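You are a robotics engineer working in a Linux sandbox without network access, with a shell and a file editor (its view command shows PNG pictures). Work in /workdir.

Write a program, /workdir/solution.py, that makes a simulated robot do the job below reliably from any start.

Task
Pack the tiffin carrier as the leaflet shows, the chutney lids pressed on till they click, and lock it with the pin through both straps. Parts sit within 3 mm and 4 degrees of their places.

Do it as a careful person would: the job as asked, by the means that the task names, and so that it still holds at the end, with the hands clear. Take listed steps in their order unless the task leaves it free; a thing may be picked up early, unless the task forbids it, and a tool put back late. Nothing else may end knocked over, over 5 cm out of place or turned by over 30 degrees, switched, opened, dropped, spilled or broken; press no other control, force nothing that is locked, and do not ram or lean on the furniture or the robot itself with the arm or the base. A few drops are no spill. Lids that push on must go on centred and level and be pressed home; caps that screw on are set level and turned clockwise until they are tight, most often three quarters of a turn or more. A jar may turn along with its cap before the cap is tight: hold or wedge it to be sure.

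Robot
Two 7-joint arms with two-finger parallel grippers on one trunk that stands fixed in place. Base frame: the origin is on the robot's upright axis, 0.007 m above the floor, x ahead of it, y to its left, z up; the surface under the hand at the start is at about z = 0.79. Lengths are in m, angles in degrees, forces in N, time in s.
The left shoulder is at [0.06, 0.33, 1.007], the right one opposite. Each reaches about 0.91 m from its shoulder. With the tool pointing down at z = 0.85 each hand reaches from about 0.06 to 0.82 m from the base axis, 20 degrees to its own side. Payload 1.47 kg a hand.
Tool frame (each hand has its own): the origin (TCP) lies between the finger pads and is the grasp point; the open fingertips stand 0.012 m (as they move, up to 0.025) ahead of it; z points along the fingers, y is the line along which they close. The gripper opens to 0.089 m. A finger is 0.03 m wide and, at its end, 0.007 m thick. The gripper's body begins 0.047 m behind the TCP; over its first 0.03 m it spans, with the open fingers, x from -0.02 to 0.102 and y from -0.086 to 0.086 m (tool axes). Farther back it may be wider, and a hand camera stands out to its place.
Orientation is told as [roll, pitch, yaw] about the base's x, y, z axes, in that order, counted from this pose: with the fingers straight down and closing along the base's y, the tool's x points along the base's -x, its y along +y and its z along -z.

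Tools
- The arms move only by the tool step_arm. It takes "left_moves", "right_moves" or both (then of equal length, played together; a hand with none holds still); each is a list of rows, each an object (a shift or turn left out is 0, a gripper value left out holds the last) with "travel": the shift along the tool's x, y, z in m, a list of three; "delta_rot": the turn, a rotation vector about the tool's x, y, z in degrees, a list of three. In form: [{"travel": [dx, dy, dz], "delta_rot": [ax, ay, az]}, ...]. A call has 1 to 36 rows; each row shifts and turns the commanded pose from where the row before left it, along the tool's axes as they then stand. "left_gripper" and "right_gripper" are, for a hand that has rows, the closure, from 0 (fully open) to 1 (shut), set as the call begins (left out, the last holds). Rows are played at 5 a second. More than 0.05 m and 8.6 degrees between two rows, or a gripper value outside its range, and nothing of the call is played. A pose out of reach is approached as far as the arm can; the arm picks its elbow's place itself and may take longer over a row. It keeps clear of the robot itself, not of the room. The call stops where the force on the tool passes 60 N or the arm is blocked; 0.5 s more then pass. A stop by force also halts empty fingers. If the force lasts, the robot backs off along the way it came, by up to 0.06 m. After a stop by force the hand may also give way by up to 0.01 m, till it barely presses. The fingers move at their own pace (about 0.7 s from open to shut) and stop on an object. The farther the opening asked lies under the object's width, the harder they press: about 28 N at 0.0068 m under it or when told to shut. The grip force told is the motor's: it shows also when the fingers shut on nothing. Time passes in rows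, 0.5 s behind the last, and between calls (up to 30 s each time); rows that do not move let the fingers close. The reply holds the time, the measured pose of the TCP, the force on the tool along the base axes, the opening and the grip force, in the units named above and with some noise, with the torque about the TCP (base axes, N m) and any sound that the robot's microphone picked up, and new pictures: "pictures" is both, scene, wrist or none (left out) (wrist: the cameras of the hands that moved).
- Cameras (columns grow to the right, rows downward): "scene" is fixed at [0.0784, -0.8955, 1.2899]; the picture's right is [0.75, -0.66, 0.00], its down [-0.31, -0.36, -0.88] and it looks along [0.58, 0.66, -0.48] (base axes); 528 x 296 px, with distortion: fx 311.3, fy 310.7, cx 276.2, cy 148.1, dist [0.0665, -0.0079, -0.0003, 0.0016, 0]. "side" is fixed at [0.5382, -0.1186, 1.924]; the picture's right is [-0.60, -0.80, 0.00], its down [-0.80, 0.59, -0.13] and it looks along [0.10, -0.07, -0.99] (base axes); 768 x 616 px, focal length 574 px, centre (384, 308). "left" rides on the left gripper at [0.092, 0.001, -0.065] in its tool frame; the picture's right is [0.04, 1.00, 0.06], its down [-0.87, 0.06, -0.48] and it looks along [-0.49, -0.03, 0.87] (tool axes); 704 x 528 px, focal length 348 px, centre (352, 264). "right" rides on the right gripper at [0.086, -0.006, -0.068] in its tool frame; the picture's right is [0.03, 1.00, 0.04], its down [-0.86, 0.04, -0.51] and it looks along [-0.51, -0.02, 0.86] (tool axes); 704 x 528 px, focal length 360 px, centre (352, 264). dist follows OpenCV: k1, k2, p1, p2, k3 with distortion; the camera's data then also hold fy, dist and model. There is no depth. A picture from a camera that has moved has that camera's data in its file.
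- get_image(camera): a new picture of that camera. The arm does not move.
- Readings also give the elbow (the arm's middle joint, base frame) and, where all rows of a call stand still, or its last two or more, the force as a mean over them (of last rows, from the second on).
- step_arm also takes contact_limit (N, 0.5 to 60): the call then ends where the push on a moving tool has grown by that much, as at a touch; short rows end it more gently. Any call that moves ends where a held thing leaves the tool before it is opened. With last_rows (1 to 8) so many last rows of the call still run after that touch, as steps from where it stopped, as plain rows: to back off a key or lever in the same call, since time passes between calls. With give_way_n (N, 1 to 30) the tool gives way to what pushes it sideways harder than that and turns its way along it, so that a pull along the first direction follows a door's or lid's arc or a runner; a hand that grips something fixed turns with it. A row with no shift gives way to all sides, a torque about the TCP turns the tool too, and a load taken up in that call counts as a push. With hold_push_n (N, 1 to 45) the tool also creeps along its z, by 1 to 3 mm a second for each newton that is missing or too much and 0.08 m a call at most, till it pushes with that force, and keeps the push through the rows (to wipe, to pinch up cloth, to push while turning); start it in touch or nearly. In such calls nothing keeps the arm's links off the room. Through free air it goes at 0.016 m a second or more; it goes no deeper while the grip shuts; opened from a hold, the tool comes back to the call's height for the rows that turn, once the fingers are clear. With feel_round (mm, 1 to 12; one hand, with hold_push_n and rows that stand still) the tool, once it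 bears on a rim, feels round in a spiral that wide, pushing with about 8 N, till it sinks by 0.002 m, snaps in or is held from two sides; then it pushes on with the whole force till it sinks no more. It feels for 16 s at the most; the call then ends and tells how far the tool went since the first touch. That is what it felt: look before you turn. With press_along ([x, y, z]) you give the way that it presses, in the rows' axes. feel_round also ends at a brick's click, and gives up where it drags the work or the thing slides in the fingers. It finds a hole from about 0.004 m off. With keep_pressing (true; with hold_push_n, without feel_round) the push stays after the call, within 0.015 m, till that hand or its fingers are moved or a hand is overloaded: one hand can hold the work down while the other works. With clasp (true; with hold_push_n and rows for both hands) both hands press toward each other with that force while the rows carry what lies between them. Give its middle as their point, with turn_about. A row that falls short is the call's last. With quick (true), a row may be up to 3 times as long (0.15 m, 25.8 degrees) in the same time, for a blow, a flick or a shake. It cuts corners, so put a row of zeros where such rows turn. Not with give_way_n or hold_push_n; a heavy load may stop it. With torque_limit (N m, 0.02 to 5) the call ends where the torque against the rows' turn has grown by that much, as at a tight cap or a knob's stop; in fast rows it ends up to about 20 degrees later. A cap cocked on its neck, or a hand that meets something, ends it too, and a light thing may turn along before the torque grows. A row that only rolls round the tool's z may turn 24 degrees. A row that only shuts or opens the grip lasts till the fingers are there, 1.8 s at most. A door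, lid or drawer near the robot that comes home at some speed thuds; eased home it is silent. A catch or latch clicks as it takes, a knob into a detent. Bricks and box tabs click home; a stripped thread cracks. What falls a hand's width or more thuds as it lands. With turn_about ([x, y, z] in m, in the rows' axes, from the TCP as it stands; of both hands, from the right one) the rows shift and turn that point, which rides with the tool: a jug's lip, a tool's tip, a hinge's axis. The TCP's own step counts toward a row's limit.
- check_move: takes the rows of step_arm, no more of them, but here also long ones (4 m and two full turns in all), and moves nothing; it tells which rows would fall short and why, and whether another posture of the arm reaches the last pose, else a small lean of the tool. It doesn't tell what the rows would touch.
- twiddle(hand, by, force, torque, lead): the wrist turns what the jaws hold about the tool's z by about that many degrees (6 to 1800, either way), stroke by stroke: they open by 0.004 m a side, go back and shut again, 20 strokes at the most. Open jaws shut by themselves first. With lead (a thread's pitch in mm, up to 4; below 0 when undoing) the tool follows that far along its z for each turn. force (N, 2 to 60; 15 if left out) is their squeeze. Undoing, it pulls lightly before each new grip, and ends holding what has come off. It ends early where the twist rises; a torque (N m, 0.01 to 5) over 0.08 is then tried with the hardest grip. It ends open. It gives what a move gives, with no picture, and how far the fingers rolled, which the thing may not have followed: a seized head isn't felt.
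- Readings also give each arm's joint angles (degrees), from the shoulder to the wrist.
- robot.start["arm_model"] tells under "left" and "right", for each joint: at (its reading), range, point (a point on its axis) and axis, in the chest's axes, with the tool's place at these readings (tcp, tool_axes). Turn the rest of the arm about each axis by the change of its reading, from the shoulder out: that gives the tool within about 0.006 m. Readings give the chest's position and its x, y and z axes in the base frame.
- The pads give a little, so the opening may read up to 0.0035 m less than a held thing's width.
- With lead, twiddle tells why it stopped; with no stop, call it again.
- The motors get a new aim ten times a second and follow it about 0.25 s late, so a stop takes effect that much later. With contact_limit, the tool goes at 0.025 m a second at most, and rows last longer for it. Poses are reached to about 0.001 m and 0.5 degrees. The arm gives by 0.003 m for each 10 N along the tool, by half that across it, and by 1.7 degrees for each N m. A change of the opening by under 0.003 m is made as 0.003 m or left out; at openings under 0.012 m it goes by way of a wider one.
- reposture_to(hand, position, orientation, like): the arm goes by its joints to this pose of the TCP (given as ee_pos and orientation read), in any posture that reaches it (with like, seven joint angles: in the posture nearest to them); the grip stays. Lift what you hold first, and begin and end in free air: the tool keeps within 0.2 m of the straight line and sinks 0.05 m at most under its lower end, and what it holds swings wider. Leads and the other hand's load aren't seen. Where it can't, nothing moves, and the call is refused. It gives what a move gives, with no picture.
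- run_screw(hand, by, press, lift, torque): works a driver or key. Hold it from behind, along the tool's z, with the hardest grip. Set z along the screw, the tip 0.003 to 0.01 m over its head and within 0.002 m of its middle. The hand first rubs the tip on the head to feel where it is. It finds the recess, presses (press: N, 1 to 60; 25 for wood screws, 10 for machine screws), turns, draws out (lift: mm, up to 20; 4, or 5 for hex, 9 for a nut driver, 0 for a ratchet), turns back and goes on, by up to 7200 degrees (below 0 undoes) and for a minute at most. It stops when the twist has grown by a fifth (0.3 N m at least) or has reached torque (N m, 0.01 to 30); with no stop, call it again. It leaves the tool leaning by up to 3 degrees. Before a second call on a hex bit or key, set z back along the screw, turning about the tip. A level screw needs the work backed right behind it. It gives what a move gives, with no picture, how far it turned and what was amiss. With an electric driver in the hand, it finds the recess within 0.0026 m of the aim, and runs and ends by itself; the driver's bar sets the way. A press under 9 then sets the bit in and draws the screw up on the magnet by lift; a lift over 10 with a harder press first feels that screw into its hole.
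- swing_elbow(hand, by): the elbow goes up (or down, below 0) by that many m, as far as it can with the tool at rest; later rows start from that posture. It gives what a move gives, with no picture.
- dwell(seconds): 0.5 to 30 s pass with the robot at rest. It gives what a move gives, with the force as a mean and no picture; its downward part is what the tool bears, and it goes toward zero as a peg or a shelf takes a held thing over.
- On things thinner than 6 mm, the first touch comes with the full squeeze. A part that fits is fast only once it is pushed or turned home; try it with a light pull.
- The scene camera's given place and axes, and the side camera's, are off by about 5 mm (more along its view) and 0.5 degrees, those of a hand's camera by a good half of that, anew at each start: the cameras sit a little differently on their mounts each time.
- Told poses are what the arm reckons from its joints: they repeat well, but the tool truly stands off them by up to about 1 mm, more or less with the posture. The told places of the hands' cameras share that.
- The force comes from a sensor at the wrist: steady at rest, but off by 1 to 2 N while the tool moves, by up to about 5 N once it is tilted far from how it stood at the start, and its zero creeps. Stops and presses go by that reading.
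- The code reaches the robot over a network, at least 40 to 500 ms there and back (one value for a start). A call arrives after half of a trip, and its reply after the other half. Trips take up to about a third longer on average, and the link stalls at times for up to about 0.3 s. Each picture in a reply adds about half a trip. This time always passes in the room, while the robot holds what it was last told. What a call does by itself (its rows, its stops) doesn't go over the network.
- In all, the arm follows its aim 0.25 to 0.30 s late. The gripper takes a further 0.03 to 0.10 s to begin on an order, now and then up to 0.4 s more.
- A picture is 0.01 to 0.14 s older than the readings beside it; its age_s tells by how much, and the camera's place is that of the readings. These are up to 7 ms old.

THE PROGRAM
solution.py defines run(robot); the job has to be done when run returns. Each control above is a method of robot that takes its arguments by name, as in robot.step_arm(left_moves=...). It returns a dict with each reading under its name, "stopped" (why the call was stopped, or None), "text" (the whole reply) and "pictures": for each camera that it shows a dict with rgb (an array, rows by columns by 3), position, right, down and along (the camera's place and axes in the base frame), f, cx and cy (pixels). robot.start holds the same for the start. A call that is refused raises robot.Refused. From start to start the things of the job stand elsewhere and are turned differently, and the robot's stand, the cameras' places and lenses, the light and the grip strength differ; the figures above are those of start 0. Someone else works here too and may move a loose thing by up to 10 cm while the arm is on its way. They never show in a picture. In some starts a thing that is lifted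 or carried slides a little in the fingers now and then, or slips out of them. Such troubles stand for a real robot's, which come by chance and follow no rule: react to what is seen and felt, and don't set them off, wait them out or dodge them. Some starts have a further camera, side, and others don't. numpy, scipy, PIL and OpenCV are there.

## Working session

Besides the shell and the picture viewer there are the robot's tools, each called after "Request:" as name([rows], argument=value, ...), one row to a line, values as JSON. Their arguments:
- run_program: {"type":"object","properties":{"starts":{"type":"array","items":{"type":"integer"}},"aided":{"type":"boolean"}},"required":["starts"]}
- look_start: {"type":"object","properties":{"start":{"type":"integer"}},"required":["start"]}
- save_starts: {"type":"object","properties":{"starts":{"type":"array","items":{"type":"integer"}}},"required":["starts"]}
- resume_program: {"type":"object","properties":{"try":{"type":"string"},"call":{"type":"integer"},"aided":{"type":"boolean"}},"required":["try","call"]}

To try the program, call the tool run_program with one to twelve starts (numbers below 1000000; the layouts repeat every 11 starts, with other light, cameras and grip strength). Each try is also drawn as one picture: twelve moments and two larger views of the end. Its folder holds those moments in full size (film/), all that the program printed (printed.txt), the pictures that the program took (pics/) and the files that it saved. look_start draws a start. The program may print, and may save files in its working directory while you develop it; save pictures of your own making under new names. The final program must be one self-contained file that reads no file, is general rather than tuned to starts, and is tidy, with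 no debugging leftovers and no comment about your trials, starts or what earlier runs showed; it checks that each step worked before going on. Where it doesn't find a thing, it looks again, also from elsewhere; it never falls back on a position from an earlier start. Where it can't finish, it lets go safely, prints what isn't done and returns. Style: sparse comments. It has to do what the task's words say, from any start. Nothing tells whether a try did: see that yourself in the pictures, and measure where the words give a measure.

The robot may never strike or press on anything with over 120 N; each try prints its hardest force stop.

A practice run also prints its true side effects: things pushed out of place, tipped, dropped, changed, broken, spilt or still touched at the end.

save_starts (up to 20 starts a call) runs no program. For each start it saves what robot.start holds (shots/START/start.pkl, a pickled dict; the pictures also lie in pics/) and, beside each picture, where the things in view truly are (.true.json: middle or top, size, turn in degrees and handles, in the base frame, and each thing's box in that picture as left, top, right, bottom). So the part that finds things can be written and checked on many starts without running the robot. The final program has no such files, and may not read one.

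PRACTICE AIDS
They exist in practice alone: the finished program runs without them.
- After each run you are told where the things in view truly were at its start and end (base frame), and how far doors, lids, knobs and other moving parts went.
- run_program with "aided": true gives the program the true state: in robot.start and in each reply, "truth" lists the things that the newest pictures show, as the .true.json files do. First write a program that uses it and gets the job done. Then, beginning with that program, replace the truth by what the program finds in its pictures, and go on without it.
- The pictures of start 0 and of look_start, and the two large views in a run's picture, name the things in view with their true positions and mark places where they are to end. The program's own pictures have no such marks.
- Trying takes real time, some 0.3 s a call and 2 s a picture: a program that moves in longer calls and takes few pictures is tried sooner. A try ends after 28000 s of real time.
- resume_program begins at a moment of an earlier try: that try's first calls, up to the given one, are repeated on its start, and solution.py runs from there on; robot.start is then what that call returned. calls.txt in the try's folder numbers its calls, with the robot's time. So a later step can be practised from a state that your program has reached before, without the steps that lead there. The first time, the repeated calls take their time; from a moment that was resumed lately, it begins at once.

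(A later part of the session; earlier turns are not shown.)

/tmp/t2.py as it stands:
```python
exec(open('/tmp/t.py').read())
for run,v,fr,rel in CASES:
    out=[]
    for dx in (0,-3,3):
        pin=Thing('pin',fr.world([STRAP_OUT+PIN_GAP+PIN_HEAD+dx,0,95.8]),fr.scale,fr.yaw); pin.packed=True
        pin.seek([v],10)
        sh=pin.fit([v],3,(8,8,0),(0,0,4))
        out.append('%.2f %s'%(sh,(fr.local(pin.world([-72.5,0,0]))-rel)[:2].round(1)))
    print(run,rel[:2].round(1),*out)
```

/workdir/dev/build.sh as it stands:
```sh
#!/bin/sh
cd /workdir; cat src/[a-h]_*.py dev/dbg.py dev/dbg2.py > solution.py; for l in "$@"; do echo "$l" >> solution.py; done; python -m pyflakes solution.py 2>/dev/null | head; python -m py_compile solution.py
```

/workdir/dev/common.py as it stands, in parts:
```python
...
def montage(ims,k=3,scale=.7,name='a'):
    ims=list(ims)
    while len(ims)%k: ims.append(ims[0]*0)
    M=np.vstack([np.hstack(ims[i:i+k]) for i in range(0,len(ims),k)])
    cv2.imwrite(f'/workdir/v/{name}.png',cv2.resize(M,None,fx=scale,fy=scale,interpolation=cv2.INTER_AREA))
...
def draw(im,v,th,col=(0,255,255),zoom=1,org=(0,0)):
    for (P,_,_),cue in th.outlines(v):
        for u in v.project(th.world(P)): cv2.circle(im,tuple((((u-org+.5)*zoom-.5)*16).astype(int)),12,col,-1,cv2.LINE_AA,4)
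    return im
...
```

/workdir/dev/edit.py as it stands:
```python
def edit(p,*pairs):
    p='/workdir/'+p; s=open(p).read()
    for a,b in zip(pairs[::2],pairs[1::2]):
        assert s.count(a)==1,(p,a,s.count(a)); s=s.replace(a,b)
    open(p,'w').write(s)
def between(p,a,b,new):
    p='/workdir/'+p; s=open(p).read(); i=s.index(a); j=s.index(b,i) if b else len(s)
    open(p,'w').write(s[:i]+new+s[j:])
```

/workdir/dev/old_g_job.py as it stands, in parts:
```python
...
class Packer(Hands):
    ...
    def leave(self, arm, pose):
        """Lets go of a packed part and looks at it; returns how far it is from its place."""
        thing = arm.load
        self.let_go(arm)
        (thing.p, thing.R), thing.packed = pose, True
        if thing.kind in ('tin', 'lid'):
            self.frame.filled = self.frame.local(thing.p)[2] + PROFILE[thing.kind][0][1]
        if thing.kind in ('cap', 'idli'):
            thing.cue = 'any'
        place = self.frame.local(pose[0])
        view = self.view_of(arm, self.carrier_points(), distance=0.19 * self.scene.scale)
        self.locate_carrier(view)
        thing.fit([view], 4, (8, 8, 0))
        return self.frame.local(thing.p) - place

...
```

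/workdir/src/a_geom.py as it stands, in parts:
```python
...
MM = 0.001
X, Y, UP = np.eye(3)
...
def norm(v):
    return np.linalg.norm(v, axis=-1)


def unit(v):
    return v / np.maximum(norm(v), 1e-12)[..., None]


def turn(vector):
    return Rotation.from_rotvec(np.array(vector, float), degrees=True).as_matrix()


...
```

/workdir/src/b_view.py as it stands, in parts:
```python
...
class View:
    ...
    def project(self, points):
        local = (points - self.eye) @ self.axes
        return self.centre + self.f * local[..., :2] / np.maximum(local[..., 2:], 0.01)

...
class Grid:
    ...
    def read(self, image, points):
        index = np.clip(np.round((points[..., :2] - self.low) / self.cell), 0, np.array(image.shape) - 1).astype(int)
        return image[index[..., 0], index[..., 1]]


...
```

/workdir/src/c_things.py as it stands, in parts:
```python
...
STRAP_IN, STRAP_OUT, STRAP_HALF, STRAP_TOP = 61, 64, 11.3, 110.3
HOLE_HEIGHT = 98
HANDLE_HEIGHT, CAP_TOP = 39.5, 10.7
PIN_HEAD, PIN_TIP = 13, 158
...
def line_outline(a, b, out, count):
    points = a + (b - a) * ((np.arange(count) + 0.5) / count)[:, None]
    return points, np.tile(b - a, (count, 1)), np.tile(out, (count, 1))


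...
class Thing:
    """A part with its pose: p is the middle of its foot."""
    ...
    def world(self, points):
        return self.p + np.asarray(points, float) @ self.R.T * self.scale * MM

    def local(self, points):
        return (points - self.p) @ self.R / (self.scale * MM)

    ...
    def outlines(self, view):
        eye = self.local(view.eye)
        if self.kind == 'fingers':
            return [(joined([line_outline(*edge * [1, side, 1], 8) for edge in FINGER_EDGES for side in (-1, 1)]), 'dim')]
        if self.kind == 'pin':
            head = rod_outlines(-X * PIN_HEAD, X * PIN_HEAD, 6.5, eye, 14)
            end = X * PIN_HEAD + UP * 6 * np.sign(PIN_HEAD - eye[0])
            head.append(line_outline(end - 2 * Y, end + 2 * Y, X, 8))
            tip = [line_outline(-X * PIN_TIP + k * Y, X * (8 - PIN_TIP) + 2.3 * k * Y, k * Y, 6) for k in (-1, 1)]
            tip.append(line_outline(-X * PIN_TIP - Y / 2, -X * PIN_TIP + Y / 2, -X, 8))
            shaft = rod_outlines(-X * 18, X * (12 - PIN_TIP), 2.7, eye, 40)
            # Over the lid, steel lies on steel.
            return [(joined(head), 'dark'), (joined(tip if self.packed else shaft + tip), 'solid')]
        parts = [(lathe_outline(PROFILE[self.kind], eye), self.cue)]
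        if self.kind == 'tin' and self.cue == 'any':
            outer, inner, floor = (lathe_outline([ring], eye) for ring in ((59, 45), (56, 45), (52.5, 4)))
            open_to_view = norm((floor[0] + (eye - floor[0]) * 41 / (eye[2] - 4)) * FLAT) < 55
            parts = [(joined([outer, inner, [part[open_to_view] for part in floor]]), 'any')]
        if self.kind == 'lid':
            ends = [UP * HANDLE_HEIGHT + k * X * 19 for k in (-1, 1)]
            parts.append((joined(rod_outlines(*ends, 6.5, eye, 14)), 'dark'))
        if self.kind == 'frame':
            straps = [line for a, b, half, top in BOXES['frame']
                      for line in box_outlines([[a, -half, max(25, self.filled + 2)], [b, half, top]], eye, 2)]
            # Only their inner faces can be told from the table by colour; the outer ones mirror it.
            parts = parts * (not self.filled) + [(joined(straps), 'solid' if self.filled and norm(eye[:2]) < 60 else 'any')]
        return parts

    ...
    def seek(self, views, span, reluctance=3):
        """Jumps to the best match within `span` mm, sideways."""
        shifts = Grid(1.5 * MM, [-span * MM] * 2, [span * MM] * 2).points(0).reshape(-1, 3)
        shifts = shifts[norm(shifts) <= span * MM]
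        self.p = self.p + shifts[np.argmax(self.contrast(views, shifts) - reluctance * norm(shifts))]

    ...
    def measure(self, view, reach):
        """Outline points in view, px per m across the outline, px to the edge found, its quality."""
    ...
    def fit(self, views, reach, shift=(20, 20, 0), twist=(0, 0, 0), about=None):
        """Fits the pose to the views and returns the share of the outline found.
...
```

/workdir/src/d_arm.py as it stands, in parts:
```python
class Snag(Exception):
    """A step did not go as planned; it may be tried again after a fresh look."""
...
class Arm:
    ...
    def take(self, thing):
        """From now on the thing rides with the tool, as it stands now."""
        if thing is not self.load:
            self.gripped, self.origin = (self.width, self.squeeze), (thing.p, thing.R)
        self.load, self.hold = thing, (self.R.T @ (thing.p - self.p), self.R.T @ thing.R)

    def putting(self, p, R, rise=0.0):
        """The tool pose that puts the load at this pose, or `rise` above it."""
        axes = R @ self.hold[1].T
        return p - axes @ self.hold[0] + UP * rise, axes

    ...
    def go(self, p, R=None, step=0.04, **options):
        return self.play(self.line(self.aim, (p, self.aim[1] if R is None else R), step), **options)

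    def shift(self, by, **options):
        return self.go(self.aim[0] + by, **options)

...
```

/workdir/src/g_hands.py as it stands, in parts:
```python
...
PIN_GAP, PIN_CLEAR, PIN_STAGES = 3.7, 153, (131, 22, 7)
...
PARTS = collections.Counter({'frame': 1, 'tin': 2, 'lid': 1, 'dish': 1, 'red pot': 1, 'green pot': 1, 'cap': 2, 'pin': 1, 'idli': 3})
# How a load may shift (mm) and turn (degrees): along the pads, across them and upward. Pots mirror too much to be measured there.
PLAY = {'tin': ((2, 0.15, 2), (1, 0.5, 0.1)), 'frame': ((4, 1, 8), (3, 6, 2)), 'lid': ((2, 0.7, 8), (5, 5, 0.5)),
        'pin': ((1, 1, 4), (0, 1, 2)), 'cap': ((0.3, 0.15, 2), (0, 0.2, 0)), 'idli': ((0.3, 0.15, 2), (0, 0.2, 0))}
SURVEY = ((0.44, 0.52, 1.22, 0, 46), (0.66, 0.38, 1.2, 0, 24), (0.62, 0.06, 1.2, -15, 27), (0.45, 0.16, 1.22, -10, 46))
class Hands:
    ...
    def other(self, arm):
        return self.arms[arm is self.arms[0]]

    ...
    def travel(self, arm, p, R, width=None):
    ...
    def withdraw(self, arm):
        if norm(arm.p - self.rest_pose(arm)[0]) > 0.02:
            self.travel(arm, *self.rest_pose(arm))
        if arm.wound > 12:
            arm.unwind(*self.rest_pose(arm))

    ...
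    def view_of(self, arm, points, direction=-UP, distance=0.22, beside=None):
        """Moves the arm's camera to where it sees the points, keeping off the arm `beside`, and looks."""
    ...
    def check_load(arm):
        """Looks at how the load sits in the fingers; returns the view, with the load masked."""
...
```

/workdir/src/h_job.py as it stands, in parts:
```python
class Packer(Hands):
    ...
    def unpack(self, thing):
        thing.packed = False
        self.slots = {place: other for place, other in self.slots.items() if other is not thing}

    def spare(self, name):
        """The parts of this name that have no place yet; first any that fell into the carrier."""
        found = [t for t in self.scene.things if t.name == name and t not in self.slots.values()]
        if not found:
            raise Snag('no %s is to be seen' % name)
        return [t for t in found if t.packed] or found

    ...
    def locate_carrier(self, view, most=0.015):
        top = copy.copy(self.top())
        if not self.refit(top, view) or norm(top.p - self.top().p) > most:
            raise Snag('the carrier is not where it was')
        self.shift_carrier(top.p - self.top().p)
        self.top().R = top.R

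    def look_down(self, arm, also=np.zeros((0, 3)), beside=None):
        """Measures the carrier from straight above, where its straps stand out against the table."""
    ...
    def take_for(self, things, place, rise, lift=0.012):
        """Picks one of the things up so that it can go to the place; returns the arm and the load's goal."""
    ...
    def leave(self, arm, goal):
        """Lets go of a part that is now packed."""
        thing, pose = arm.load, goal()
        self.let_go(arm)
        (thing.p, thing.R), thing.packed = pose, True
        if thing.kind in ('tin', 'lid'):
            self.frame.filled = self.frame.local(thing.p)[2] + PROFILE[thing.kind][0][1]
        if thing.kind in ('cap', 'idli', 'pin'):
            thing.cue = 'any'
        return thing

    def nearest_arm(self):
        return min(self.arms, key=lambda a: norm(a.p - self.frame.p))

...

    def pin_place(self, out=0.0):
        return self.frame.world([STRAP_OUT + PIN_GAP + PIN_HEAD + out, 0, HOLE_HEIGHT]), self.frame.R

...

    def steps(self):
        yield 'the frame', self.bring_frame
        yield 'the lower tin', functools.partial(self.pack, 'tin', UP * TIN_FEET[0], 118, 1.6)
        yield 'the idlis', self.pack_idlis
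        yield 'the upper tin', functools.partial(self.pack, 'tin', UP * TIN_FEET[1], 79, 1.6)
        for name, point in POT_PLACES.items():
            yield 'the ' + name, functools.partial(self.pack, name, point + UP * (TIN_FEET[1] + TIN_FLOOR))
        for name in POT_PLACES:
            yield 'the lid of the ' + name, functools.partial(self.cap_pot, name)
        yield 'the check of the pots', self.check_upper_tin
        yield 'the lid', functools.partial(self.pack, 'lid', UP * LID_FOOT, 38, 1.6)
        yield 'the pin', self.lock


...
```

```bash
cd /workdir && cat > /tmp/e.py <<'EOF'
exec(open('/workdir/dev/edit.py').read())
edit('src/c_things.py',
"""            tip = [line_outline(-X * PIN_TIP + k * Y, X * (8 - PIN_TIP) + 2.3 * k * Y, k * Y, 6) for k in (-1, 1)]
            tip.append(line_outline(-X * PIN_TIP - Y / 2, -X * PIN_TIP + Y / 2, -X, 8))
""","""            point = -X * (PIN_TIP + 0.7)
            tip = [line_outline(point + k * Y, point + 8 * X + 2.3 * k * Y, k * Y, 6) for k in (-1, 1)]
            tip.append(line_outline(point - Y / 2, point + Y / 2, -X, 8))
""",
"HOLE_HEIGHT = 98\n","HOLE_HEIGHT, HOLE_PLAY = 97.2, 1.4\n")
edit('src/g_hands.py',
"""        'pin': ((1, 1, 4), (0, 1, 2)), 'cap':""","""        'cap':""",
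"Pots mirror too much to be measured there.","Pots and the pin mirror too much for that.",
)
between('src/h_job.py','    def pin_place(self','    def steps(self)','''    def pin_place(self, out=0.0, sag=HOLE_PLAY):
        return self.frame.world([STRAP_OUT + PIN_GAP + PIN_HEAD + out, 0, HOLE_HEIGHT - sag]), self.frame.R

    def pin_out(self, pin):
        return self.frame.local(pin.p)[0] - (STRAP_OUT + PIN_GAP + PIN_HEAD)

    def watch_pin(self, arm):
        """Measures how the pin stands to the straps, with the free hand's camera till the other is over the carrier."""
        pin, watcher = arm.load, self.other(arm)
        if self.pin_out(pin) < 40:
            self.locate_carrier(self.check_load(arm))
            return
        shaft = pin.world([X * x for x in np.linspace(-PIN_TIP, -90, 8)])
        above = self.look_down(watcher, shaft, arm)
        if self.pin_out(pin) > 125:
            aslant = self.view_of(watcher, shaft, self.frame.R @ unit(np.array([0.6, 1, -0.9])), 0.2 * self.scene.scale, arm)
            if pin.fit([above, aslant], 8, (3, 2, 2), (0, 6, 1), (pin.p, pin.R)) < 0.3:
                raise Snag('the pin is not to be seen in the hand')
            arm.take(pin)
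        self.withdraw(watcher)

    def slide(self, arm, out, aside=0 * X, slant=0 * X):
        """Moves the pin along the line of the holes, in short stretches, till it is `out` mm from home or meets something."""
        start = self.pin_out(arm.load)
        for k, stop in enumerate(np.linspace(start, out, 2 + int(abs(out - start) / 23))):
            p, R = self.pin_place(stop, 0)
            if arm.go(*arm.putting(p + R @ aside, R @ turn(slant)), step=4 * MM, contact_limit=2 if k and out < start else 8):
                return

    def thread(self, arm):
        """Slides the pin through the straps by stages, giving way where it rubs and feeling round where its tip meets one."""
        slants, goal = collections.deque([0 * Y, 0 * Y, Y, -Y, UP, -UP]), math.inf
        free, aside = arm.force, np.zeros(3)
        for _ in range(16):
            rub = (arm.force - free) @ self.frame.R * [0, 1, 1]
            self.watch_pin(arm)
            out = self.pin_out(arm.load)
            if abs(out) < 1.2:
                return
            if norm(rub) > 1:
                aside = np.clip(aside + unit(rub) * 0.8 * MM, -2.5 * MM, 2.5 * MM)
            elif out > goal + 3:
                self.slide(arm, out + 9, aside, slants[0])
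                slants.rotate(-1)
            goal = next((stage for stage in PIN_STAGES if stage < out - 3), 0)
            self.slide(arm, goal, aside, slants[0])
        raise Snag('the pin does not go through')

    def lock(self):
        pin = self.spare('pin')[0]
        if not pin.packed:
            arm, _ = self.take_for([pin], self.pin_place, 0)
            self.travel(arm, *arm.putting(*self.pin_place(PIN_CLEAR, 0)))
            try:
                self.thread(arm)
            except Snag:
                self.slide(arm, PIN_CLEAR + 10)
                raise
            self.leave(arm, self.pin_place)
        for attempt in range(4):
            view = self.look_down(self.nearest_arm(), pin.world([-X * (PIN_TIP + 6), X * PIN_HEAD] * 6))
            pin.seek([view], 10)
            if pin.fit([view], 3, (8, 8, 0), (0, 0, 4)) < 0.5:
                self.unpack(pin)
                raise Snag('the pin is not in the carrier')
            miss = self.pin_out(pin) * pin.scale * MM
            if abs(miss) < (1.4 + 0.3 * attempt) * MM:
                return
            arm, _ = self.take_for([pin], self.pin_place, 0, 0)
            arm.shift(-miss * self.frame.R[:, 0], step=2 * MM, contact_limit=4)
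            self.leave(arm, self.pin_place)
        raise Snag('the pin does not stay in its place')

''')
edit('src/h_job.py',"if thing.kind in ('cap', 'idli', 'pin'):","if thing.kind in ('cap', 'idli'):")
EOF
python /tmp/e.py && python /tmp/t2.py | tail -8; grep -h -B1 "SNAG.*slipped" runs/01[0-6]*/log.txt | grep -c SNAG; for f in runs/01[0-6]*/log.txt; do grep -H -m3 "RAISED\|left the tool" $f | cut -c1-60; done | head -40
```

```text
015_start0 [9.3 0.6] 0.98 [-0.  -0.6] 0.98 [-0.  -0.6] 0.98 [-0.  -0.6]
015_start2 [ 8.9 -1. ] 0.96 [-0.6  1. ] 0.96 [-0.6  1. ] 0.96 [-0.6  1. ]
016_start5 [7.9 0.9] 1.00 [0.2 0.4] 1.00 [0.2 0.4] 1.00 [0.2 0.4]
016_start6 [ 9.  -0.3] 0.79 [-1.7  0. ] 0.79 [-1.7  0. ] 0.79 [-1.7  0. ]
016_start7 [8.5 1. ] 0.89 [0.1 0.1] 0.91 [0.1 0.1] 0.89 [0.1 0.1]
016_start8 [ 6.5 -1. ] 0.93 [ 0.4 -0. ] 0.96 [ 0.4 -0. ] 0.95 [ 0.4 -0. ]
016_start9 [6.4 0.8] 0.75 [0. 0.] 0.75 [0. 0.] 0.73 [-1.5  0.1]
016_start10 [8.8 0.9] 1.00 [ 0.3 -0.7] 1.00 [ 0.3 -0.7] 1.00 [ 0.3 -0.7]
38
runs/012_start0/log.txt:  [165] t458 r n31 [ 0.5841 -0.2106 
runs/012_start6/log.txt:  [113] t290 l n32 [0.6834 0.1949 0.
runs/013_start0/log.txt:  [194] t546 r n32 [ 0.5361 -0.2372 
runs/013_start0/log.txt:  [296] t794 r n25 [ 0.5843 -0.4774 
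runs/013_start0/log.txt:  [367] t972 r n24 [ 0.5787 -0.4824 
runs/013_start2/log.txt:  [448] t989 r n1 [ 0.7965 -0.1775  
runs/013_start2/log.txt:  [477] t1052 r n1 [ 0.802  -0.181  
runs/013_start2/log.txt:  [535] t1184 r n1 [ 0.8228 -0.178  
runs/014_start4/log.txt:  [46] t134 l n1 [ 0.5926 -0.0739  0
runs/015_start0/log.txt:  [230] t587 r n29 [ 0.5717 -0.2296 
runs/015_start4/log.txt:  [85] t199 r n1 [ 0.5743 -0.3007  0
runs/015_start4/log.txt:  [89] t204 r n5 [ 0.574  -0.3006  0
runs/015_start4/log.txt:  [194] t433 l n31 [0.6896 0.0715 0.
runs/016_start10/log.txt:  [103] t257 l n0 [0.6439 0.2022 0.
runs/016_start5/log.txt:  [320] t711 l n22 [0.8129 0.0541 0.
runs/016_start6/log.txt:  [317] t690 l n1 [0.7531 0.0256 0.7
```

```bash
cd /workdir && cat > /tmp/t3.py <<'EOF'
exec(open('/tmp/t.py').read())
ims=[]
for run,v,fr,rel in CASES:
    pin=Thing('pin',fr.world([rel[0]+72.5,rel[1],95.8]),fr.scale,fr.yaw); pin.packed=True
    pin.fit([v],3,(0,8,0),(0,0,4),(pin.p,pin.R))
    P,g,o,q=pin.measure(v,3*MM); o=o/norm(g)/MM
    print(run,len(o),*['%s %.1f(%.1f)'%(n,np.median(o[s]),np.mean(q[s])) for n,s in dict(s1=slice(0,14),s2=slice(14,28),end=slice(28,36),t1=slice(36,42),t2=slice(42,48),tip=slice(48,56)).items()], 'px/mm %.1f %.1f'%(norm(g)[30]*MM,norm(g)[-1]*MM))
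    for c in (-PIN_TIP+4,PIN_HEAD-4):
        u=v.project(pin.world([[c,0,0]]))[0].round(); h=20
        im=cv2.resize(cv2.getRectSubPix(bgr(v),(2*h,2*h),(u[0]-.5,u[1]-.5)),(280,280),interpolation=cv2.INTER_CUBIC)
        ims.append(draw(im,v,pin,(255,0,255),7,u-h))
montage(ims,4,1)
EOF
python /tmp/t3.py | tail -8
```

```text
015_start0 56 s1 0.3(1.0) s2 0.3(1.0) end -0.3(0.9) t1 0.4(0.9) t2 0.4(0.9) tip -0.1(0.9) px/mm 1.2 1.6
015_start2 48 s1 0.5(0.9) s2 0.4(0.9) end -0.5(0.9) t1 1.2(0.9) t2 0.1(0.9) tip nan(nan) px/mm 1.4 1.7
016_start5 56 s1 0.8(0.9) s2 0.4(0.9) end 0.3(0.9) t1 0.3(0.9) t2 0.1(0.9) tip -0.2(0.9) px/mm 1.6 2.2
016_start6 56 s1 0.1(0.9) s2 0.1(0.9) end -1.4(0.9) t1 0.3(0.9) t2 0.6(0.9) tip 0.1(0.9) px/mm 2.0 2.6
016_start7 56 s1 0.4(0.9) s2 0.3(0.9) end -1.0(0.9) t1 0.5(0.9) t2 0.2(0.9) tip -0.2(0.9) px/mm 1.6 2.2
016_start8 56 s1 -0.1(0.9) s2 -0.1(0.9) end -0.7(0.9) t1 0.3(0.9) t2 0.4(0.9) tip -0.5(0.9) px/mm 1.3 2.0
016_start9 56 s1 0.4(0.8) s2 0.3(0.8) end -1.4(0.9) t1 0.5(0.9) t2 0.7(0.9) tip -0.0(0.9) px/mm 1.8 2.4
016_start10 56 s1 0.2(1.0) s2 0.2(1.0) end -0.1(0.9) t1 0.3(0.9) t2 0.2(0.9) tip -0.6(0.9) px/mm 1.6 2.0
numpy/_core/fromnumeric.py:3860: RuntimeWarning: Mean of empty slice.
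  return _methods._mean(a, axis=axis, dtype=dtype,
numpy/_core/_methods.py:144: RuntimeWarning: invalid value encountered in scalar divide
  ret = ret.dtype.type(ret / rcount)
```

View /workdir/v/a.png

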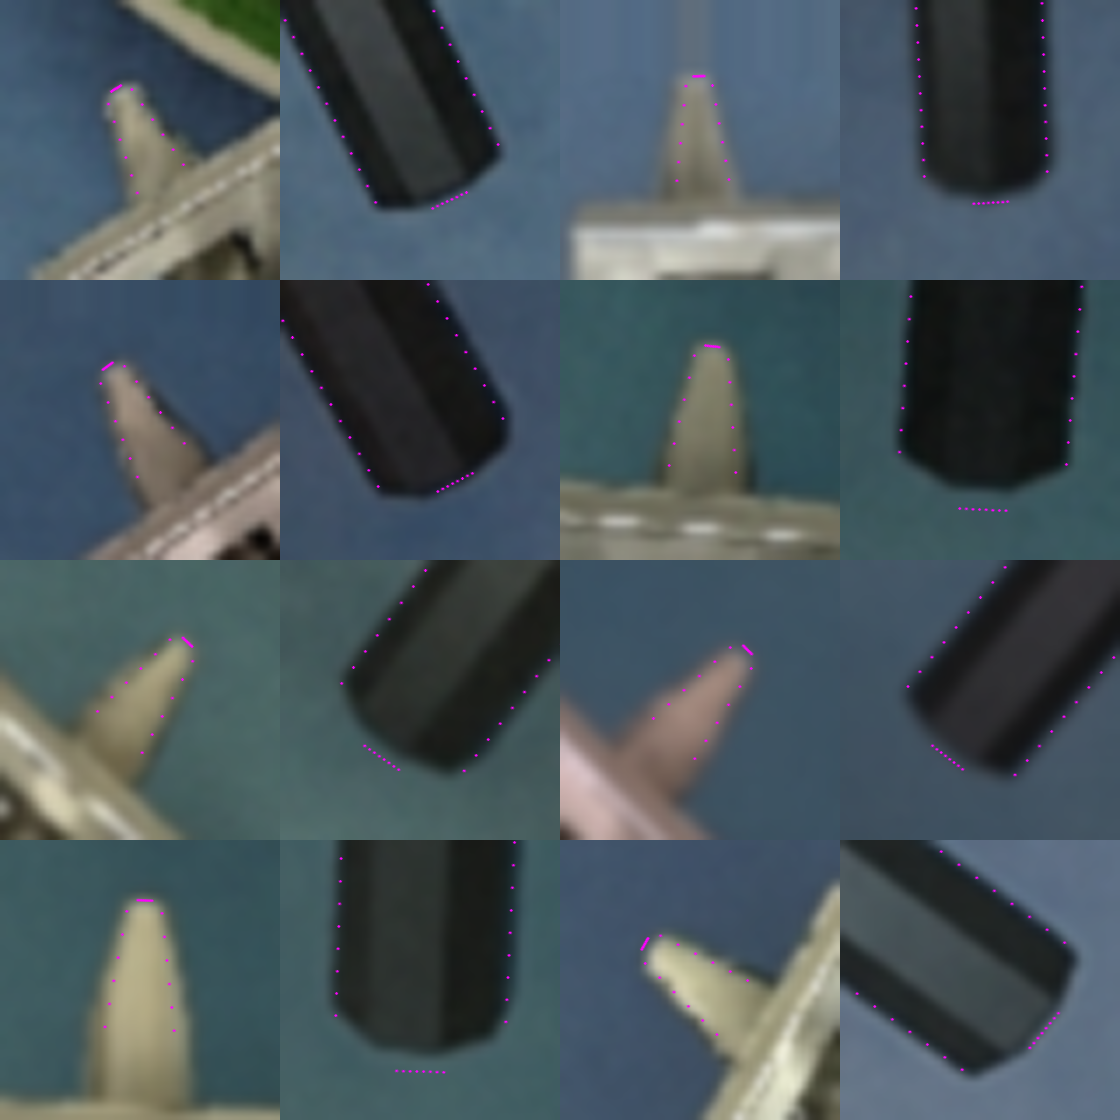

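```bash
cd /workdir && cat > /tmp/e.py <<'EOF'
exec(open('/workdir/dev/edit.py').read())
edit('src/c_things.py',
"(PIN_TIP + 0.7)","(PIN_TIP + 0.5)",
"line_outline(point + k * Y, point + 8 * X + 2.3 * k * Y, k * Y, 6)","line_outline(point + 1.3 * k * Y, point + 8 * X + 2.7 * k * Y, k * Y, 6)",
"point + Y / 2, -X, 8)","point + Y / 2, -X, 12)",
"end = X * PIN_HEAD + UP * 6","end = X * (PIN_HEAD - 0.6) + UP * 6",
"end + 2 * Y, X, 8)","end + 2 * Y, X, 6)")
EOF
python /tmp/e.py && python /tmp/t2.py | tail -8; python dev/t_scene.py 11 12 13 14 15 16 17 18 19 20 21 2>&1 | cut -c1-220 | tail -24
```

```text
015_start0 [9.3 0.6] 0.98 [-0.  -0.6] 0.98 [-0.  -0.6] 0.98 [-0.  -0.6]
015_start2 [ 8.9 -1. ] 1.00 [-0.1  0.8] 1.00 [-0.1  0.8] 1.00 [-0.1  0.8]
016_start5 [7.9 0.9] 1.00 [0.1 0.4] 1.00 [0.1 0.4] 1.00 [0.1 0.4]
016_start6 [ 9.  -0.3] 0.98 [-0.4 -0. ] 0.98 [-0.4 -0. ] 0.98 [-0.4 -0. ]
016_start7 [8.5 1. ] 1.00 [-0.1  0.1] 1.00 [-0.1  0.1] 1.00 [-0.1  0. ]
016_start8 [ 6.5 -1. ] 0.98 [ 0.2 -0. ] 0.98 [ 0.2 -0. ] 0.98 [ 0.2 -0. ]
016_start9 [6.4 0.8] 0.93 [-0.2  0.1] 0.93 [-0.2  0.1] 0.93 [-0.2  0.1]
016_start10 [8.8 0.9] 1.00 [ 0.4 -0.7] 1.00 [ 0.4 -0.7] 1.00 [ 0.4 -0.7]
11 t 8+6 4 dz -0.5 ds -0.000 13  frame 1/-0 tin 2 tin 1 lid 1/0 dish 0 pot 1 pot 1 cap 1 cap 2 pin 2/-1 idli 2 idli 1 idli 2
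12 t 8+5 4 dz -1.7 ds 0.007 13  frame 3/-0 tin 3 tin 3 lid 2/0 dish 0 pot 3 pot 3 cap 2 cap 2 pin 2/-0 idli 3 idli 2 idli 3
13 t 8+5 4 dz -1.2 ds -0.001 13  frame 1/-0 tin 1 tin 2 lid 1/-0 dish 0 pot 2 pot 2 cap 2 cap 2 pin 0/1 idli 2 idli 2 idli 2
14 t 8+5 4 dz 1.0 ds -0.001 13  frame 2/-0 tin 2 tin 2 lid 2/-0 dish 1 pot 2 pot 1 cap 1 cap 2 pin 3/0 idli 2 idli 1 idli 1
15 t 8+6 4 dz -0.7 ds 0.002 13  frame 3/-0 tin 4 tin 3 lid 4/1 dish 0 pot 3 pot 3 cap 3 cap 3 pin 4/0 idli 4 idli 5 idli 5
16 t 9+6 4 dz 1.3 ds 0.006 13  frame 1/0 tin 0 tin 1 lid 1/-0 dish 0 pot 1 pot 1 cap 1 cap 1 pin 1/-0 idli 1 idli 1 idli 1
17 t 9+5 4 dz -1.2 ds 0.007 13  frame 2/0 tin 1 tin 2 lid 1/0 dish 0 pot 2 pot 3 cap 2 cap 3 pin 2/0 idli 1 idli 2 idli 2
18 t 9+6 4 dz -2.3 ds -0.002 13  frame 1/-1 tin 2 tin 1 lid 1/-0 dish 2 pot 1 pot 1 cap 1 cap 2 pin 1/-0 idli 2 idli 2 idli 2
19 t 9+6 4 dz 0.2 ds 0.007 13  frame 2/0 tin 1 tin 2 lid 2/0 dish 2 pot 2 pot 2 cap 1 cap 2 pin 3/-0 idli 2 idli 2 idli 2
20 t 9+5 4 dz -1.5 ds 0.005 13  frame 2/-0 tin 2 tin 1 lid 2/-0 dish 0 pot 2 pot 2 cap 2 cap 2 pin 3/0 idli 2 idli 1 idli 2
21 t 8+5 4 dz -1.3 ds 0.000 13  frame 1/-1 tin 2 tin 2 lid 2/-0 dish 0 pot 2 pot 1 cap 2 cap 1 pin 3/-0 idli 2 idli 1 idli 2
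```

```bash
cd /workdir && dev/build.sh "MOST_SNAGS = 9" && tail -2 solution.py
```

```text
    except Exception: LOG(traceback.format_exc()); print(traceback.format_exc()[-300:])
MOST_SNAGS = 9
```

Request:
run_program(starts=[22,23,24,25,26,27,28,29,30,31,32], aided=true)

```text
start 22: the program ran to its end; ended at 1514 s after 744 calls; force stops 0; side effects: none; picture: runs/017_start22/film.png
truly, at the start (base frame, m): tiffin frame middle [0.745, -0.217, 0.861], turned -119.0 degrees; tiffin tin middle [0.858, -0.017, 0.819], turned 169.0 degrees; tiffin tin middle [0.539, -0.267, 0.819], turned 173.0 degrees; idli middle [0.719, 0.178, 0.807], turned -27.0 degrees; idli middle [0.656, 0.229, 0.807], turned 150.0 degrees; idli middle [0.652, 0.135, 0.807], turned -97.0 degrees; mint chutney pot middle [0.585, -0.477, 0.805], turned 160.0 degrees; tomato chutney pot middle [0.541, -0.573, 0.805], turned -157.0 degrees; tiffin lid middle [0.568, -0.071, 0.82], turned -87.0 degrees; locking pin middle [0.699, -0.501, 0.797], turned -118.0 degrees; chutney pot lid middle [0.469, -0.426, 0.797], turned 149.0 degrees; chutney pot lid middle [0.433, -0.568, 0.797], turned 149.0 degrees; steel idli dish middle [0.69, 0.183, 0.802], turned 175.0 degrees
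truly, at the end (base frame, m): tiffin frame middle [0.491, -0.39, 0.861], turned -100.0 degrees; tiffin tin middle [0.491, -0.39, 0.877], turned 132.0 degrees; tiffin tin middle [0.491, -0.39, 0.825], turned -76.0 degrees; idli middle [0.478, -0.355, 0.813], turned 51.0 degrees; idli middle [0.527, -0.396, 0.813], turned 67.0 degrees; idli middle [0.468, -0.418, 0.813], turned 64.0 degrees; mint chutney pot middle [0.457, -0.384, 0.868], turned -180.0 degrees; tomato chutney pot middle [0.525, -0.396, 0.868], turned -157.0 degrees; tiffin lid middle [0.491, -0.389, 0.931], turned -100.0 degrees; locking pin middle [0.705, -0.506, 0.797], turned -122.0 degrees; chutney pot lid middle [0.525, -0.396, 0.881], turned 120.0 degrees; chutney pot lid middle [0.457, -0.384, 0.881], turned 158.0 degrees
Snag: no idli is to be seen
Snag: the idli slipped in the fingers
Snag: the idli cannot be got at
Snag: the left arm does not reach
Snag: the left arm does not reach
Snag: the left arm does not reach
Snag: the left arm does not reach
Snag: the left arm does not reach
Snag: the left arm does not reach
Not done: the pin

start 23: the program ran to its end; ended at 860 s after 364 calls; force stops 0; side effects: none; picture: runs/017_start23/film.png
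truly, at the start (base frame, m): tiffin frame middle [0.718, -0.253, 0.763], turned -99.0 degrees; tiffin tin middle [0.583, -0.081, 0.73], turned -175.0 degrees; tiffin tin middle [0.576, -0.277, 0.73], turned -156.0 degrees; idli middle [0.753, 0.147, 0.721], turned 19.0 degrees; idli middle [0.676, 0.145, 0.721], turned -106.0 degrees; idli middle [0.704, 0.089, 0.721], turned 9.0 degrees; mint chutney pot middle [0.56, -0.548, 0.72], turned 138.0 degrees; tomato chutney pot middle [0.583, -0.438, 0.72], turned 146.0 degrees; tiffin lid middle [0.762, -0.034, 0.731], turned -87.0 degrees; locking pin middle [0.673, -0.476, 0.713], turned -105.0 degrees; chutney pot lid middle [0.526, -0.411, 0.713], turned 167.0 degrees; chutney pot lid middle [0.494, -0.481, 0.713], turned 163.0 degrees; steel idli dish middle [0.717, 0.129, 0.717], turned -178.0 degrees
truly, at the end (base frame, m): tiffin frame middle [0.611, 0.0, 0.763], turned -90.0 degrees; tiffin tin middle [0.61, 0.0, 0.775], turned -123.0 degrees; tiffin tin middle [0.611, 0.001, 0.735], turned -57.0 degrees; idli middle [0.597, -0.023, 0.726], turned -116.0 degrees; idli middle [0.597, 0.025, 0.726], turned -136.0 degrees; idli middle [0.639, 0.0, 0.726], turned 103.0 degrees; mint chutney pot middle [0.584, 0.001, 0.768], turned -163.0 degrees; tomato chutney pot middle [0.638, 0.001, 0.768], turned 165.0 degrees; tiffin lid middle [0.611, 0.0, 0.816], turned -90.0 degrees; locking pin middle [0.611, -0.008, 0.803], turned -91.0 degrees; chutney pot lid middle [0.638, 0.001, 0.778], turned 127.0 degrees; chutney pot lid middle [0.584, 0.001, 0.778], turned 165.0 degrees
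The carrier is packed and locked.

start 24: the program ran to its end; ended at 1002 s after 460 calls; force stops 0; side effects: none; picture: runs/017_start24/film.png
truly, at the start (base frame, m): tiffin frame middle [0.733, 0.103, 0.753], turned -94.0 degrees; tiffin tin middle [0.679, 0.257, 0.719], turned -177.0 degrees; tiffin tin middle [0.591, 0.018, 0.719], turned -178.0 degrees; idli middle [0.59, 0.466, 0.71], turned 164.0 degrees; idli middle [0.522, 0.495, 0.71], turned 107.0 degrees; idli middle [0.542, 0.437, 0.71], turned 75.0 degrees; mint chutney pot middle [0.721, -0.067, 0.709], turned -162.0 degrees; tomato chutney pot middle [0.704, -0.192, 0.709], turned -152.0 degrees; tiffin lid middle [0.55, 0.173, 0.72], turned -38.0 degrees; locking pin middle [0.811, -0.101, 0.702], turned -96.0 degrees; chutney pot lid middle [0.637, -0.116, 0.702], turned 174.0 degrees; chutney pot lid middle [0.634, -0.214, 0.702], turned -148.0 degrees; steel urad dal canister middle [0.682, -0.451, 0.765], turned -56.0 degrees
truly, at the end (base frame, m): tiffin frame middle [0.601, -0.001, 0.752], turned -89.0 degrees; tiffin tin middle [0.602, -0.001, 0.724], turned 93.0 degrees; tiffin tin middle [0.601, -0.001, 0.764], turned -148.0 degrees; idli middle [0.588, 0.023, 0.715], turned -65.0 degrees; idli middle [0.588, -0.025, 0.715], turned -69.0 degrees; idli middle [0.629, 0.0, 0.715], turned -169.0 degrees; mint chutney pot middle [0.574, -0.001, 0.758], turned -41.0 degrees; tomato chutney pot middle [0.63, 0.001, 0.758], turned -168.0 degrees; tiffin lid middle [0.602, -0.001, 0.807], turned -89.0 degrees; locking pin middle [0.602, -0.01, 0.794], turned -89.0 degrees; chutney pot lid middle [0.63, 0.001, 0.768], turned 14.0 degrees; chutney pot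 lid middle [0.574, -0.001, 0.768], turned -147.0 degrees
Snag: the idli slipped in the fingers
Snag: the pin slipped in the fingers
The carrier is packed and locked.

start 25: the program ran to its end; ended at 957 s after 394 calls; force stops 0; side effects: none; picture: runs/017_start25/film.png
truly, at the start (base frame, m): tiffin frame middle [0.71, -0.216, 0.847], turned -95.0 degrees; tiffin tin middle [0.563, -0.045, 0.807], turned 160.0 degrees; tiffin tin middle [0.75, -0.053, 0.807], turned 155.0 degrees; idli middle [0.686, 0.21, 0.797], turned 124.0 degrees; idli middle [0.625, 0.262, 0.797], turned -81.0 degrees; idli middle [0.622, 0.19, 0.797], turned 80.0 degrees; mint chutney pot middle [0.595, -0.439, 0.795], turned 145.0 degrees; tomato chutney pot middle [0.551, -0.563, 0.795], turned -160.0 degrees; tiffin lid middle [0.516, -0.23, 0.808], turned -67.0 degrees; locking pin middle [0.708, -0.471, 0.787], turned -145.0 degrees; chutney pot lid middle [0.484, -0.359, 0.787], turned -161.0 degrees; chutney pot lid middle [0.463, -0.476, 0.787], turned 139.0 degrees
truly, at the end (base frame, m): tiffin frame middle [0.591, -0.001, 0.847], turned -89.0 degrees; tiffin tin middle [0.592, 0.0, 0.861], turned 160.0 degrees; tiffin tin middle [0.591, -0.001, 0.813], turned 165.0 degrees; idli middle [0.574, 0.028, 0.802], turned -130.0 degrees; idli middle [0.625, 0.0, 0.802], turned 164.0 degrees; idli middle [0.575, -0.03, 0.802], turned -84.0 degrees; mint chutney pot middle [0.56, 0.001, 0.853], turned -155.0 degrees; tomato chutney pot middle [0.622, 0.002, 0.853], turned -160.0 degrees; tiffin lid middle [0.591, -0.001, 0.911], turned -90.0 degrees; locking pin middle [0.59, -0.011, 0.896], turned -89.0 degrees; chutney pot lid middle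 [0.622, 0.002, 0.865], turned 148.0 degrees; chutney pot lid middle [0.56, 0.001, 0.865], turned 138.0 degrees
The carrier is packed and locked.

start 26: the program ran to its end; ended at 1091 s after 439 calls; force stops 0; side effects: none; picture: runs/017_start26/film.png
truly, at the start (base frame, m): tiffin frame middle [0.753, -0.176, 0.769], turned -128.0 degrees; tiffin tin middle [0.592, -0.011, 0.733], turned 169.0 degrees; tiffin tin middle [0.575, -0.238, 0.733], turned -175.0 degrees; idli middle [0.773, 0.207, 0.723], turned 17.0 degrees; idli middle [0.684, 0.241, 0.723], turned 97.0 degrees; idli middle [0.705, 0.183, 0.723], turned -104.0 degrees; mint chutney pot middle [0.61, -0.404, 0.722], turned 178.0 degrees; tomato chutney pot middle [0.627, -0.473, 0.722], turned 167.0 degrees; tiffin lid middle [0.76, 0.014, 0.734], turned -72.0 degrees; locking pin middle [0.725, -0.43, 0.714], turned -58.0 degrees; chutney pot lid middle [0.477, -0.396, 0.714], turned 169.0 degrees; chutney pot lid middle [0.527, -0.483, 0.714], turned 166.0 degrees; steel idli dish middle [0.723, 0.214, 0.719], turned -166.0 degrees; cream cleaner middle [0.485, -0.674, 0.813], turned 62.0 degrees
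truly, at the end (base frame, m): tiffin frame middle [0.592, 0.0, 0.769], turned -89.0 degrees; tiffin tin middle [0.594, 0.001, 0.782], turned 101.0 degrees; tiffin tin middle [0.592, 0.001, 0.738], turned -114.0 degrees; idli middle [0.578, -0.027, 0.728], turned -96.0 degrees; idli middle [0.576, 0.027, 0.728], turned 84.0 degrees; idli middle [0.622, 0.001, 0.728], turned -23.0 degrees; mint chutney pot middle [0.614, -0.261, 0.722], turned 131.0 degrees; tomato chutney pot middle [0.622, 0.002, 0.775], turned -132.0 degrees; tiffin lid middle [0.76, 0.014, 0.734], turned -72.0 degrees; locking pin middle [0.725, -0.43, 0.714], turned -58.0 degrees; chutney pot lid middle [0.477, -0.396, 0.714], turned 169.0 degrees; chutney pot lid middle [0.527, -0.483, 0.714], turned 166.0 degrees
Snag: the pot slipped in the fingers
Snag: no green pot is to be seen
Snag: no green pot is to be seen
Snag: no green pot is to be seen
Snag: no green pot is to be seen
Snag: no green pot is to be seen
Snag: no green pot is to be seen
Snag: no green pot is to be seen
Snag: no green pot is to be seen
Not done: the green pot, the lid of the red pot, the lid of the green pot, the check of the pots, the lid, the pin

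start 27: the program ran to its end; ended at 774 s after 368 calls; force stops 0; side effects: none; picture: runs/017_start27/film.png
truly, at the start (base frame, m): tiffin frame middle [0.741, -0.159, 0.762], turned -117.0 degrees; tiffin tin middle [0.612, 0.008, 0.729], turned 159.0 degrees; tiffin tin middle [0.604, -0.183, 0.729], turned -160.0 degrees; idli middle [0.756, 0.255, 0.72], turned 164.0 degrees; idli middle [0.69, 0.275, 0.72], turned 163.0 degrees; idli middle [0.683, 0.215, 0.72], turned 13.0 degrees; mint chutney pot middle [0.663, -0.266, 0.718], turned -179.0 degrees; tomato chutney pot middle [0.637, -0.416, 0.718], turned 178.0 degrees; tiffin lid middle [0.82, 0.052, 0.729], turned -102.0 degrees; locking pin middle [0.789, -0.339, 0.711], turned -124.0 degrees; chutney pot lid middle [0.609, -0.311, 0.711], turned 144.0 degrees; chutney pot lid middle [0.552, -0.423, 0.711], turned 157.0 degrees; steel idli dish middle [0.711, 0.241, 0.716], turned -179.0 degrees
truly, at the end (base frame, m): tiffin frame middle [0.611, -0.001, 0.762], turned -90.0 degrees; tiffin tin middle [0.612, -0.002, 0.774], turned 141.0 degrees; tiffin tin middle [0.611, -0.001, 0.733], turned -21.0 degrees; idli middle [0.597, -0.025, 0.724], turned 29.0 degrees; idli middle [0.598, 0.022, 0.724], turned 168.0 degrees; idli middle [0.639, -0.001, 0.724], turned 138.0 degrees; mint chutney pot middle [0.585, -0.002, 0.767], turned 140.0 degrees; tomato chutney pot middle [0.64, 0.0, 0.767], turned 168.0 degrees; tiffin lid middle [0.612, -0.002, 0.816], turned -89.0 degrees; locking pin middle [0.611, -0.009, 0.803], turned -90.0 degrees; chutney pot lid middle [0.64, 0.0, 0.777], turned 144.0 degrees; chutney pot lid middle [0.585, -0.002, 0.777], turned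 158.0 degrees
The carrier is packed and locked.

start 28: the program ran to its end; ended at 938 s after 412 calls; force stops 0; side effects: none; picture: runs/017_start28/film.png
truly, at the start (base frame, m): tiffin frame middle [0.755, -0.191, 0.753], turned -112.0 degrees; tiffin tin middle [0.596, 0.001, 0.72], turned 178.0 degrees; tiffin tin middle [0.57, -0.218, 0.72], turned -179.0 degrees; idli middle [0.693, 0.196, 0.711], turned 54.0 degrees; idli middle [0.643, 0.234, 0.711], turned 10.0 degrees; idli middle [0.612, 0.185, 0.711], turned 51.0 degrees; mint chutney pot middle [0.592, -0.477, 0.71], turned 156.0 degrees; tomato chutney pot middle [0.609, -0.349, 0.71], turned -174.0 degrees; tiffin lid middle [0.758, 0.026, 0.721], turned -88.0 degrees; locking pin middle [0.746, -0.346, 0.703], turned -117.0 degrees; chutney pot lid middle [0.504, -0.377, 0.703], turned 165.0 degrees; chutney pot lid middle [0.5, -0.483, 0.703], turned 150.0 degrees; steel idli dish middle [0.652, 0.2, 0.707], turned 160.0 degrees
truly, at the end (base frame, m): tiffin frame middle [0.591, 0.0, 0.753], turned -89.0 degrees; tiffin tin middle [0.592, 0.0, 0.765], turned 130.0 degrees; tiffin tin middle [0.592, -0.001, 0.725], turned -168.0 degrees; idli middle [0.577, 0.024, 0.716], turned 176.0 degrees; idli middle [0.579, -0.024, 0.716], turned -33.0 degrees; idli middle [0.619, 0.001, 0.716], turned -157.0 degrees; mint chutney pot middle [0.565, -0.001, 0.758], turned 159.0 degrees; tomato chutney pot middle [0.619, 0.0, 0.758], turned -172.0 degrees; tiffin lid middle [0.592, 0.0, 0.806], turned -89.0 degrees; locking pin middle [0.592, -0.008, 0.793], turned -88.0 degrees; chutney pot lid middle [0.619, 0.0, 0.768], turned 126.0 degrees; chutney pot lid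 middle [0.565, -0.001, 0.768], turned 151.0 degrees
Snag: the pot is not where it was
The carrier is packed and locked.

start 29: the program ran to its end; ended at 819 s after 391 calls; force stops 0; side effects: none; picture: runs/017_start29/film.png
truly, at the start (base frame, m): tiffin frame middle [0.767, -0.07, 0.815], turned -79.0 degrees; tiffin tin middle [0.74, 0.128, 0.78], turned -171.0 degrees; tiffin tin middle [0.604, -0.125, 0.78], turned -162.0 degrees; idli middle [0.683, 0.372, 0.771], turned 49.0 degrees; idli middle [0.64, 0.415, 0.771], turned -89.0 degrees; idli middle [0.62, 0.35, 0.771], turned 86.0 degrees; mint chutney pot middle [0.647, -0.303, 0.769], turned 175.0 degrees; tomato chutney pot middle [0.636, -0.237, 0.769], turned -175.0 degrees; tiffin lid middle [0.559, 0.03, 0.781], turned -95.0 degrees; locking pin middle [0.728, -0.267, 0.762], turned -62.0 degrees; chutney pot lid middle [0.536, -0.251, 0.762], turned -169.0 degrees; chutney pot lid middle [0.646, -0.368, 0.762], turned 149.0 degrees
truly, at the end (base frame, m): tiffin frame middle [0.57, 0.021, 0.815], turned -89.0 degrees; tiffin tin middle [0.571, 0.021, 0.828], turned 168.0 degrees; tiffin tin middle [0.57, 0.021, 0.785], turned -171.0 degrees; idli middle [0.556, 0.046, 0.776], turned 174.0 degrees; idli middle [0.556, -0.005, 0.776], turned 56.0 degrees; idli middle [0.599, 0.021, 0.776], turned -138.0 degrees; mint chutney pot middle [0.543, 0.021, 0.821], turned 115.0 degrees; tomato chutney pot middle [0.599, 0.022, 0.821], turned -125.0 degrees; tiffin lid middle [0.572, 0.021, 0.872], turned -89.0 degrees; locking pin middle [0.571, 0.013, 0.858], turned -89.0 degrees; chutney pot lid middle [0.599, 0.022, 0.831], turned -168.0 degrees; chutney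 pot lid middle [0.543, 0.021, 0.831], turned 149.0 degrees
Snag: the lid is not where it was
The carrier is packed and locked.

start 30: the program ran to its end; ended at 898 s after 389 calls; force stops 0; side effects: none; picture: runs/017_start30/film.png
truly, at the start (base frame, m): tiffin frame middle [0.778, -0.014, 0.864], turned -102.0 degrees; tiffin tin middle [0.574, 0.039, 0.823], turned 174.0 degrees; tiffin tin middle [0.593, -0.124, 0.823], turned -160.0 degrees; idli middle [0.617, 0.376, 0.812], turned 39.0 degrees; idli middle [0.556, 0.449, 0.812], turned -40.0 degrees; idli middle [0.541, 0.373, 0.812], turned 152.0 degrees; mint chutney pot middle [0.649, -0.372, 0.811], turned -175.0 degrees; tomato chutney pot middle [0.659, -0.26, 0.811], turned -178.0 degrees; tiffin lid middle [0.736, 0.177, 0.824], turned -56.0 degrees; locking pin middle [0.775, -0.273, 0.802], turned -126.0 degrees; chutney pot lid middle [0.541, -0.259, 0.803], turned 164.0 degrees; chutney pot lid middle [0.554, -0.4, 0.803], turned -164.0 degrees; steel idli dish middle [0.565, 0.4, 0.808], turned 177.0 degrees
truly, at the end (base frame, m): tiffin frame middle [0.55, 0.04, 0.864], turned -91.0 degrees; tiffin tin middle [0.55, 0.041, 0.878], turned 155.0 degrees; tiffin tin middle [0.55, 0.04, 0.829], turned -170.0 degrees; idli middle [0.534, 0.07, 0.818], turned 178.0 degrees; idli middle [0.585, 0.039, 0.818], turned -141.0 degrees; idli middle [0.533, 0.011, 0.818], turned -1.0 degrees; mint chutney pot middle [0.518, 0.04, 0.87], turned -171.0 degrees; tomato chutney pot middle [0.583, 0.04, 0.87], turned 154.0 degrees; tiffin lid middle [0.55, 0.039, 0.929], turned -91.0 degrees; locking pin middle [0.55, 0.03, 0.914], turned -90.0 degrees; chutney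 pot lid middle [0.583, 0.04, 0.883], turned 164.0 degrees; chutney pot lid middle [0.518, 0.04, 0.883], turned -165.0 degrees
Snag: the pin slipped in the fingers
The carrier is packed and locked.

start 31: the program ran to its end; ended at 872 s after 381 calls; force stops 0; side effects: none; picture: runs/017_start31/film.png
truly, at the start (base frame, m): tiffin frame middle [0.751, -0.211, 0.774], turned -88.0 degrees; tiffin tin middle [0.573, -0.046, 0.738], turned 165.0 degrees; tiffin tin middle [0.555, -0.228, 0.738], turned 153.0 degrees; idli middle [0.795, 0.188, 0.728], turned -155.0 degrees; idli middle [0.735, 0.225, 0.728], turned 47.0 degrees; idli middle [0.737, 0.135, 0.728], turned -96.0 degrees; mint chutney pot middle [0.576, -0.515, 0.727], turned 178.0 degrees; tomato chutney pot middle [0.493, -0.34, 0.727], turned 149.0 degrees; tiffin lid middle [0.774, -0.038, 0.739], turned -84.0 degrees; locking pin middle [0.713, -0.412, 0.719], turned -101.0 degrees; chutney pot lid middle [0.592, -0.395, 0.72], turned -149.0 degrees; chutney pot lid middle [0.494, -0.47, 0.72], turned 129.0 degrees; steel tumbler middle [0.588, 0.165, 0.761], turned -79.0 degrees; steel idli dish middle [0.75, 0.176, 0.724], turned 170.0 degrees
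truly, at the end (base frame, m): tiffin frame middle [0.59, -0.049, 0.774], turned -89.0 degrees; tiffin tin middle [0.589, -0.049, 0.787], turned 174.0 degrees; tiffin tin middle [0.591, -0.049, 0.743], turned -156.0 degrees; idli middle [0.576, -0.075, 0.733], turned 91.0 degrees; idli middle [0.574, -0.022, 0.733], turned 73.0 degrees; idli middle [0.622, -0.049, 0.733], turned 15.0 degrees; mint chutney pot middle [0.56, -0.05, 0.78], turned 168.0 degrees; tomato chutney pot middle [0.618, -0.048, 0.78], turned 140.0 degrees; tiffin lid middle [0.589, -0.049, 0.833], turned -90.0 degrees; locking pin middle [0.589, -0.058, 0.818], turned -90.0 degrees; chutney pot lid middle [0.618, -0.048, 0.791], turned -148.0 degrees; chutney pot lid middle [0.56, -0.05, 0.791], turned 130.0 degrees
Snag: the tin is not where it was
The carrier is packed and locked.

start 32: the program ran to its end; ended at 1048 s after 455 calls; force stops 0; side effects: none; picture: runs/017_start32/film.png
truly, at the start (base frame, m): tiffin frame middle [0.734, -0.198, 0.753], turned -102.0 degrees; tiffin tin middle [0.578, -0.077, 0.716], turned 156.0 degrees; tiffin tin middle [0.571, -0.25, 0.716], turned -173.0 degrees; idli middle [0.716, 0.253, 0.706], turned -74.0 degrees; idli middle [0.656, 0.265, 0.706], turned -41.0 degrees; idli middle [0.64, 0.199, 0.706], turned -3.0 degrees; mint chutney pot middle [0.641, -0.371, 0.704], turned 148.0 degrees; tomato chutney pot middle [0.616, -0.472, 0.704], turned 158.0 degrees; tiffin lid middle [0.746, -0.004, 0.717], turned -60.0 degrees; locking pin middle [0.727, -0.406, 0.697], turned -73.0 degrees; chutney pot lid middle [0.514, -0.345, 0.697], turned 151.0 degrees; chutney pot lid middle [0.494, -0.445, 0.697],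 turned 150.0 degrees; steel idli dish middle [0.677, 0.226, 0.702], turned 179.0 degrees
truly, at the end (base frame, m): tiffin frame middle [0.584, -0.001, 0.753], turned -89.0 degrees; tiffin tin middle [0.583, -0.001, 0.767], turned 126.0 degrees; tiffin tin middle [0.584, -0.001, 0.721], turned -163.0 degrees; idli middle [0.569, -0.028, 0.711], turned 132.0 degrees; idli middle [0.569, 0.025, 0.711], turned -50.0 degrees; idli middle [0.615, -0.001, 0.711], turned 137.0 degrees; mint chutney pot middle [0.554, 0.001, 0.759], turned 149.0 degrees; tomato chutney pot middle [0.613, -0.001, 0.759], turned 23.0 degrees; tiffin lid middle [0.585, 0.0, 0.814], turned -90.0 degrees; locking pin middle [0.585, -0.011, 0.799], turned -89.0 degrees; chutney pot lid middle [0.613, -0.001, 0.771], turned 103.0 degrees; chutney pot lid middle [0.554, 0.001, 0.771], turned 150.0 degrees
Snag: the tin slipped in the fingers
Snag: the pot slipped in the fingers
The carrier is packed and locked.
```

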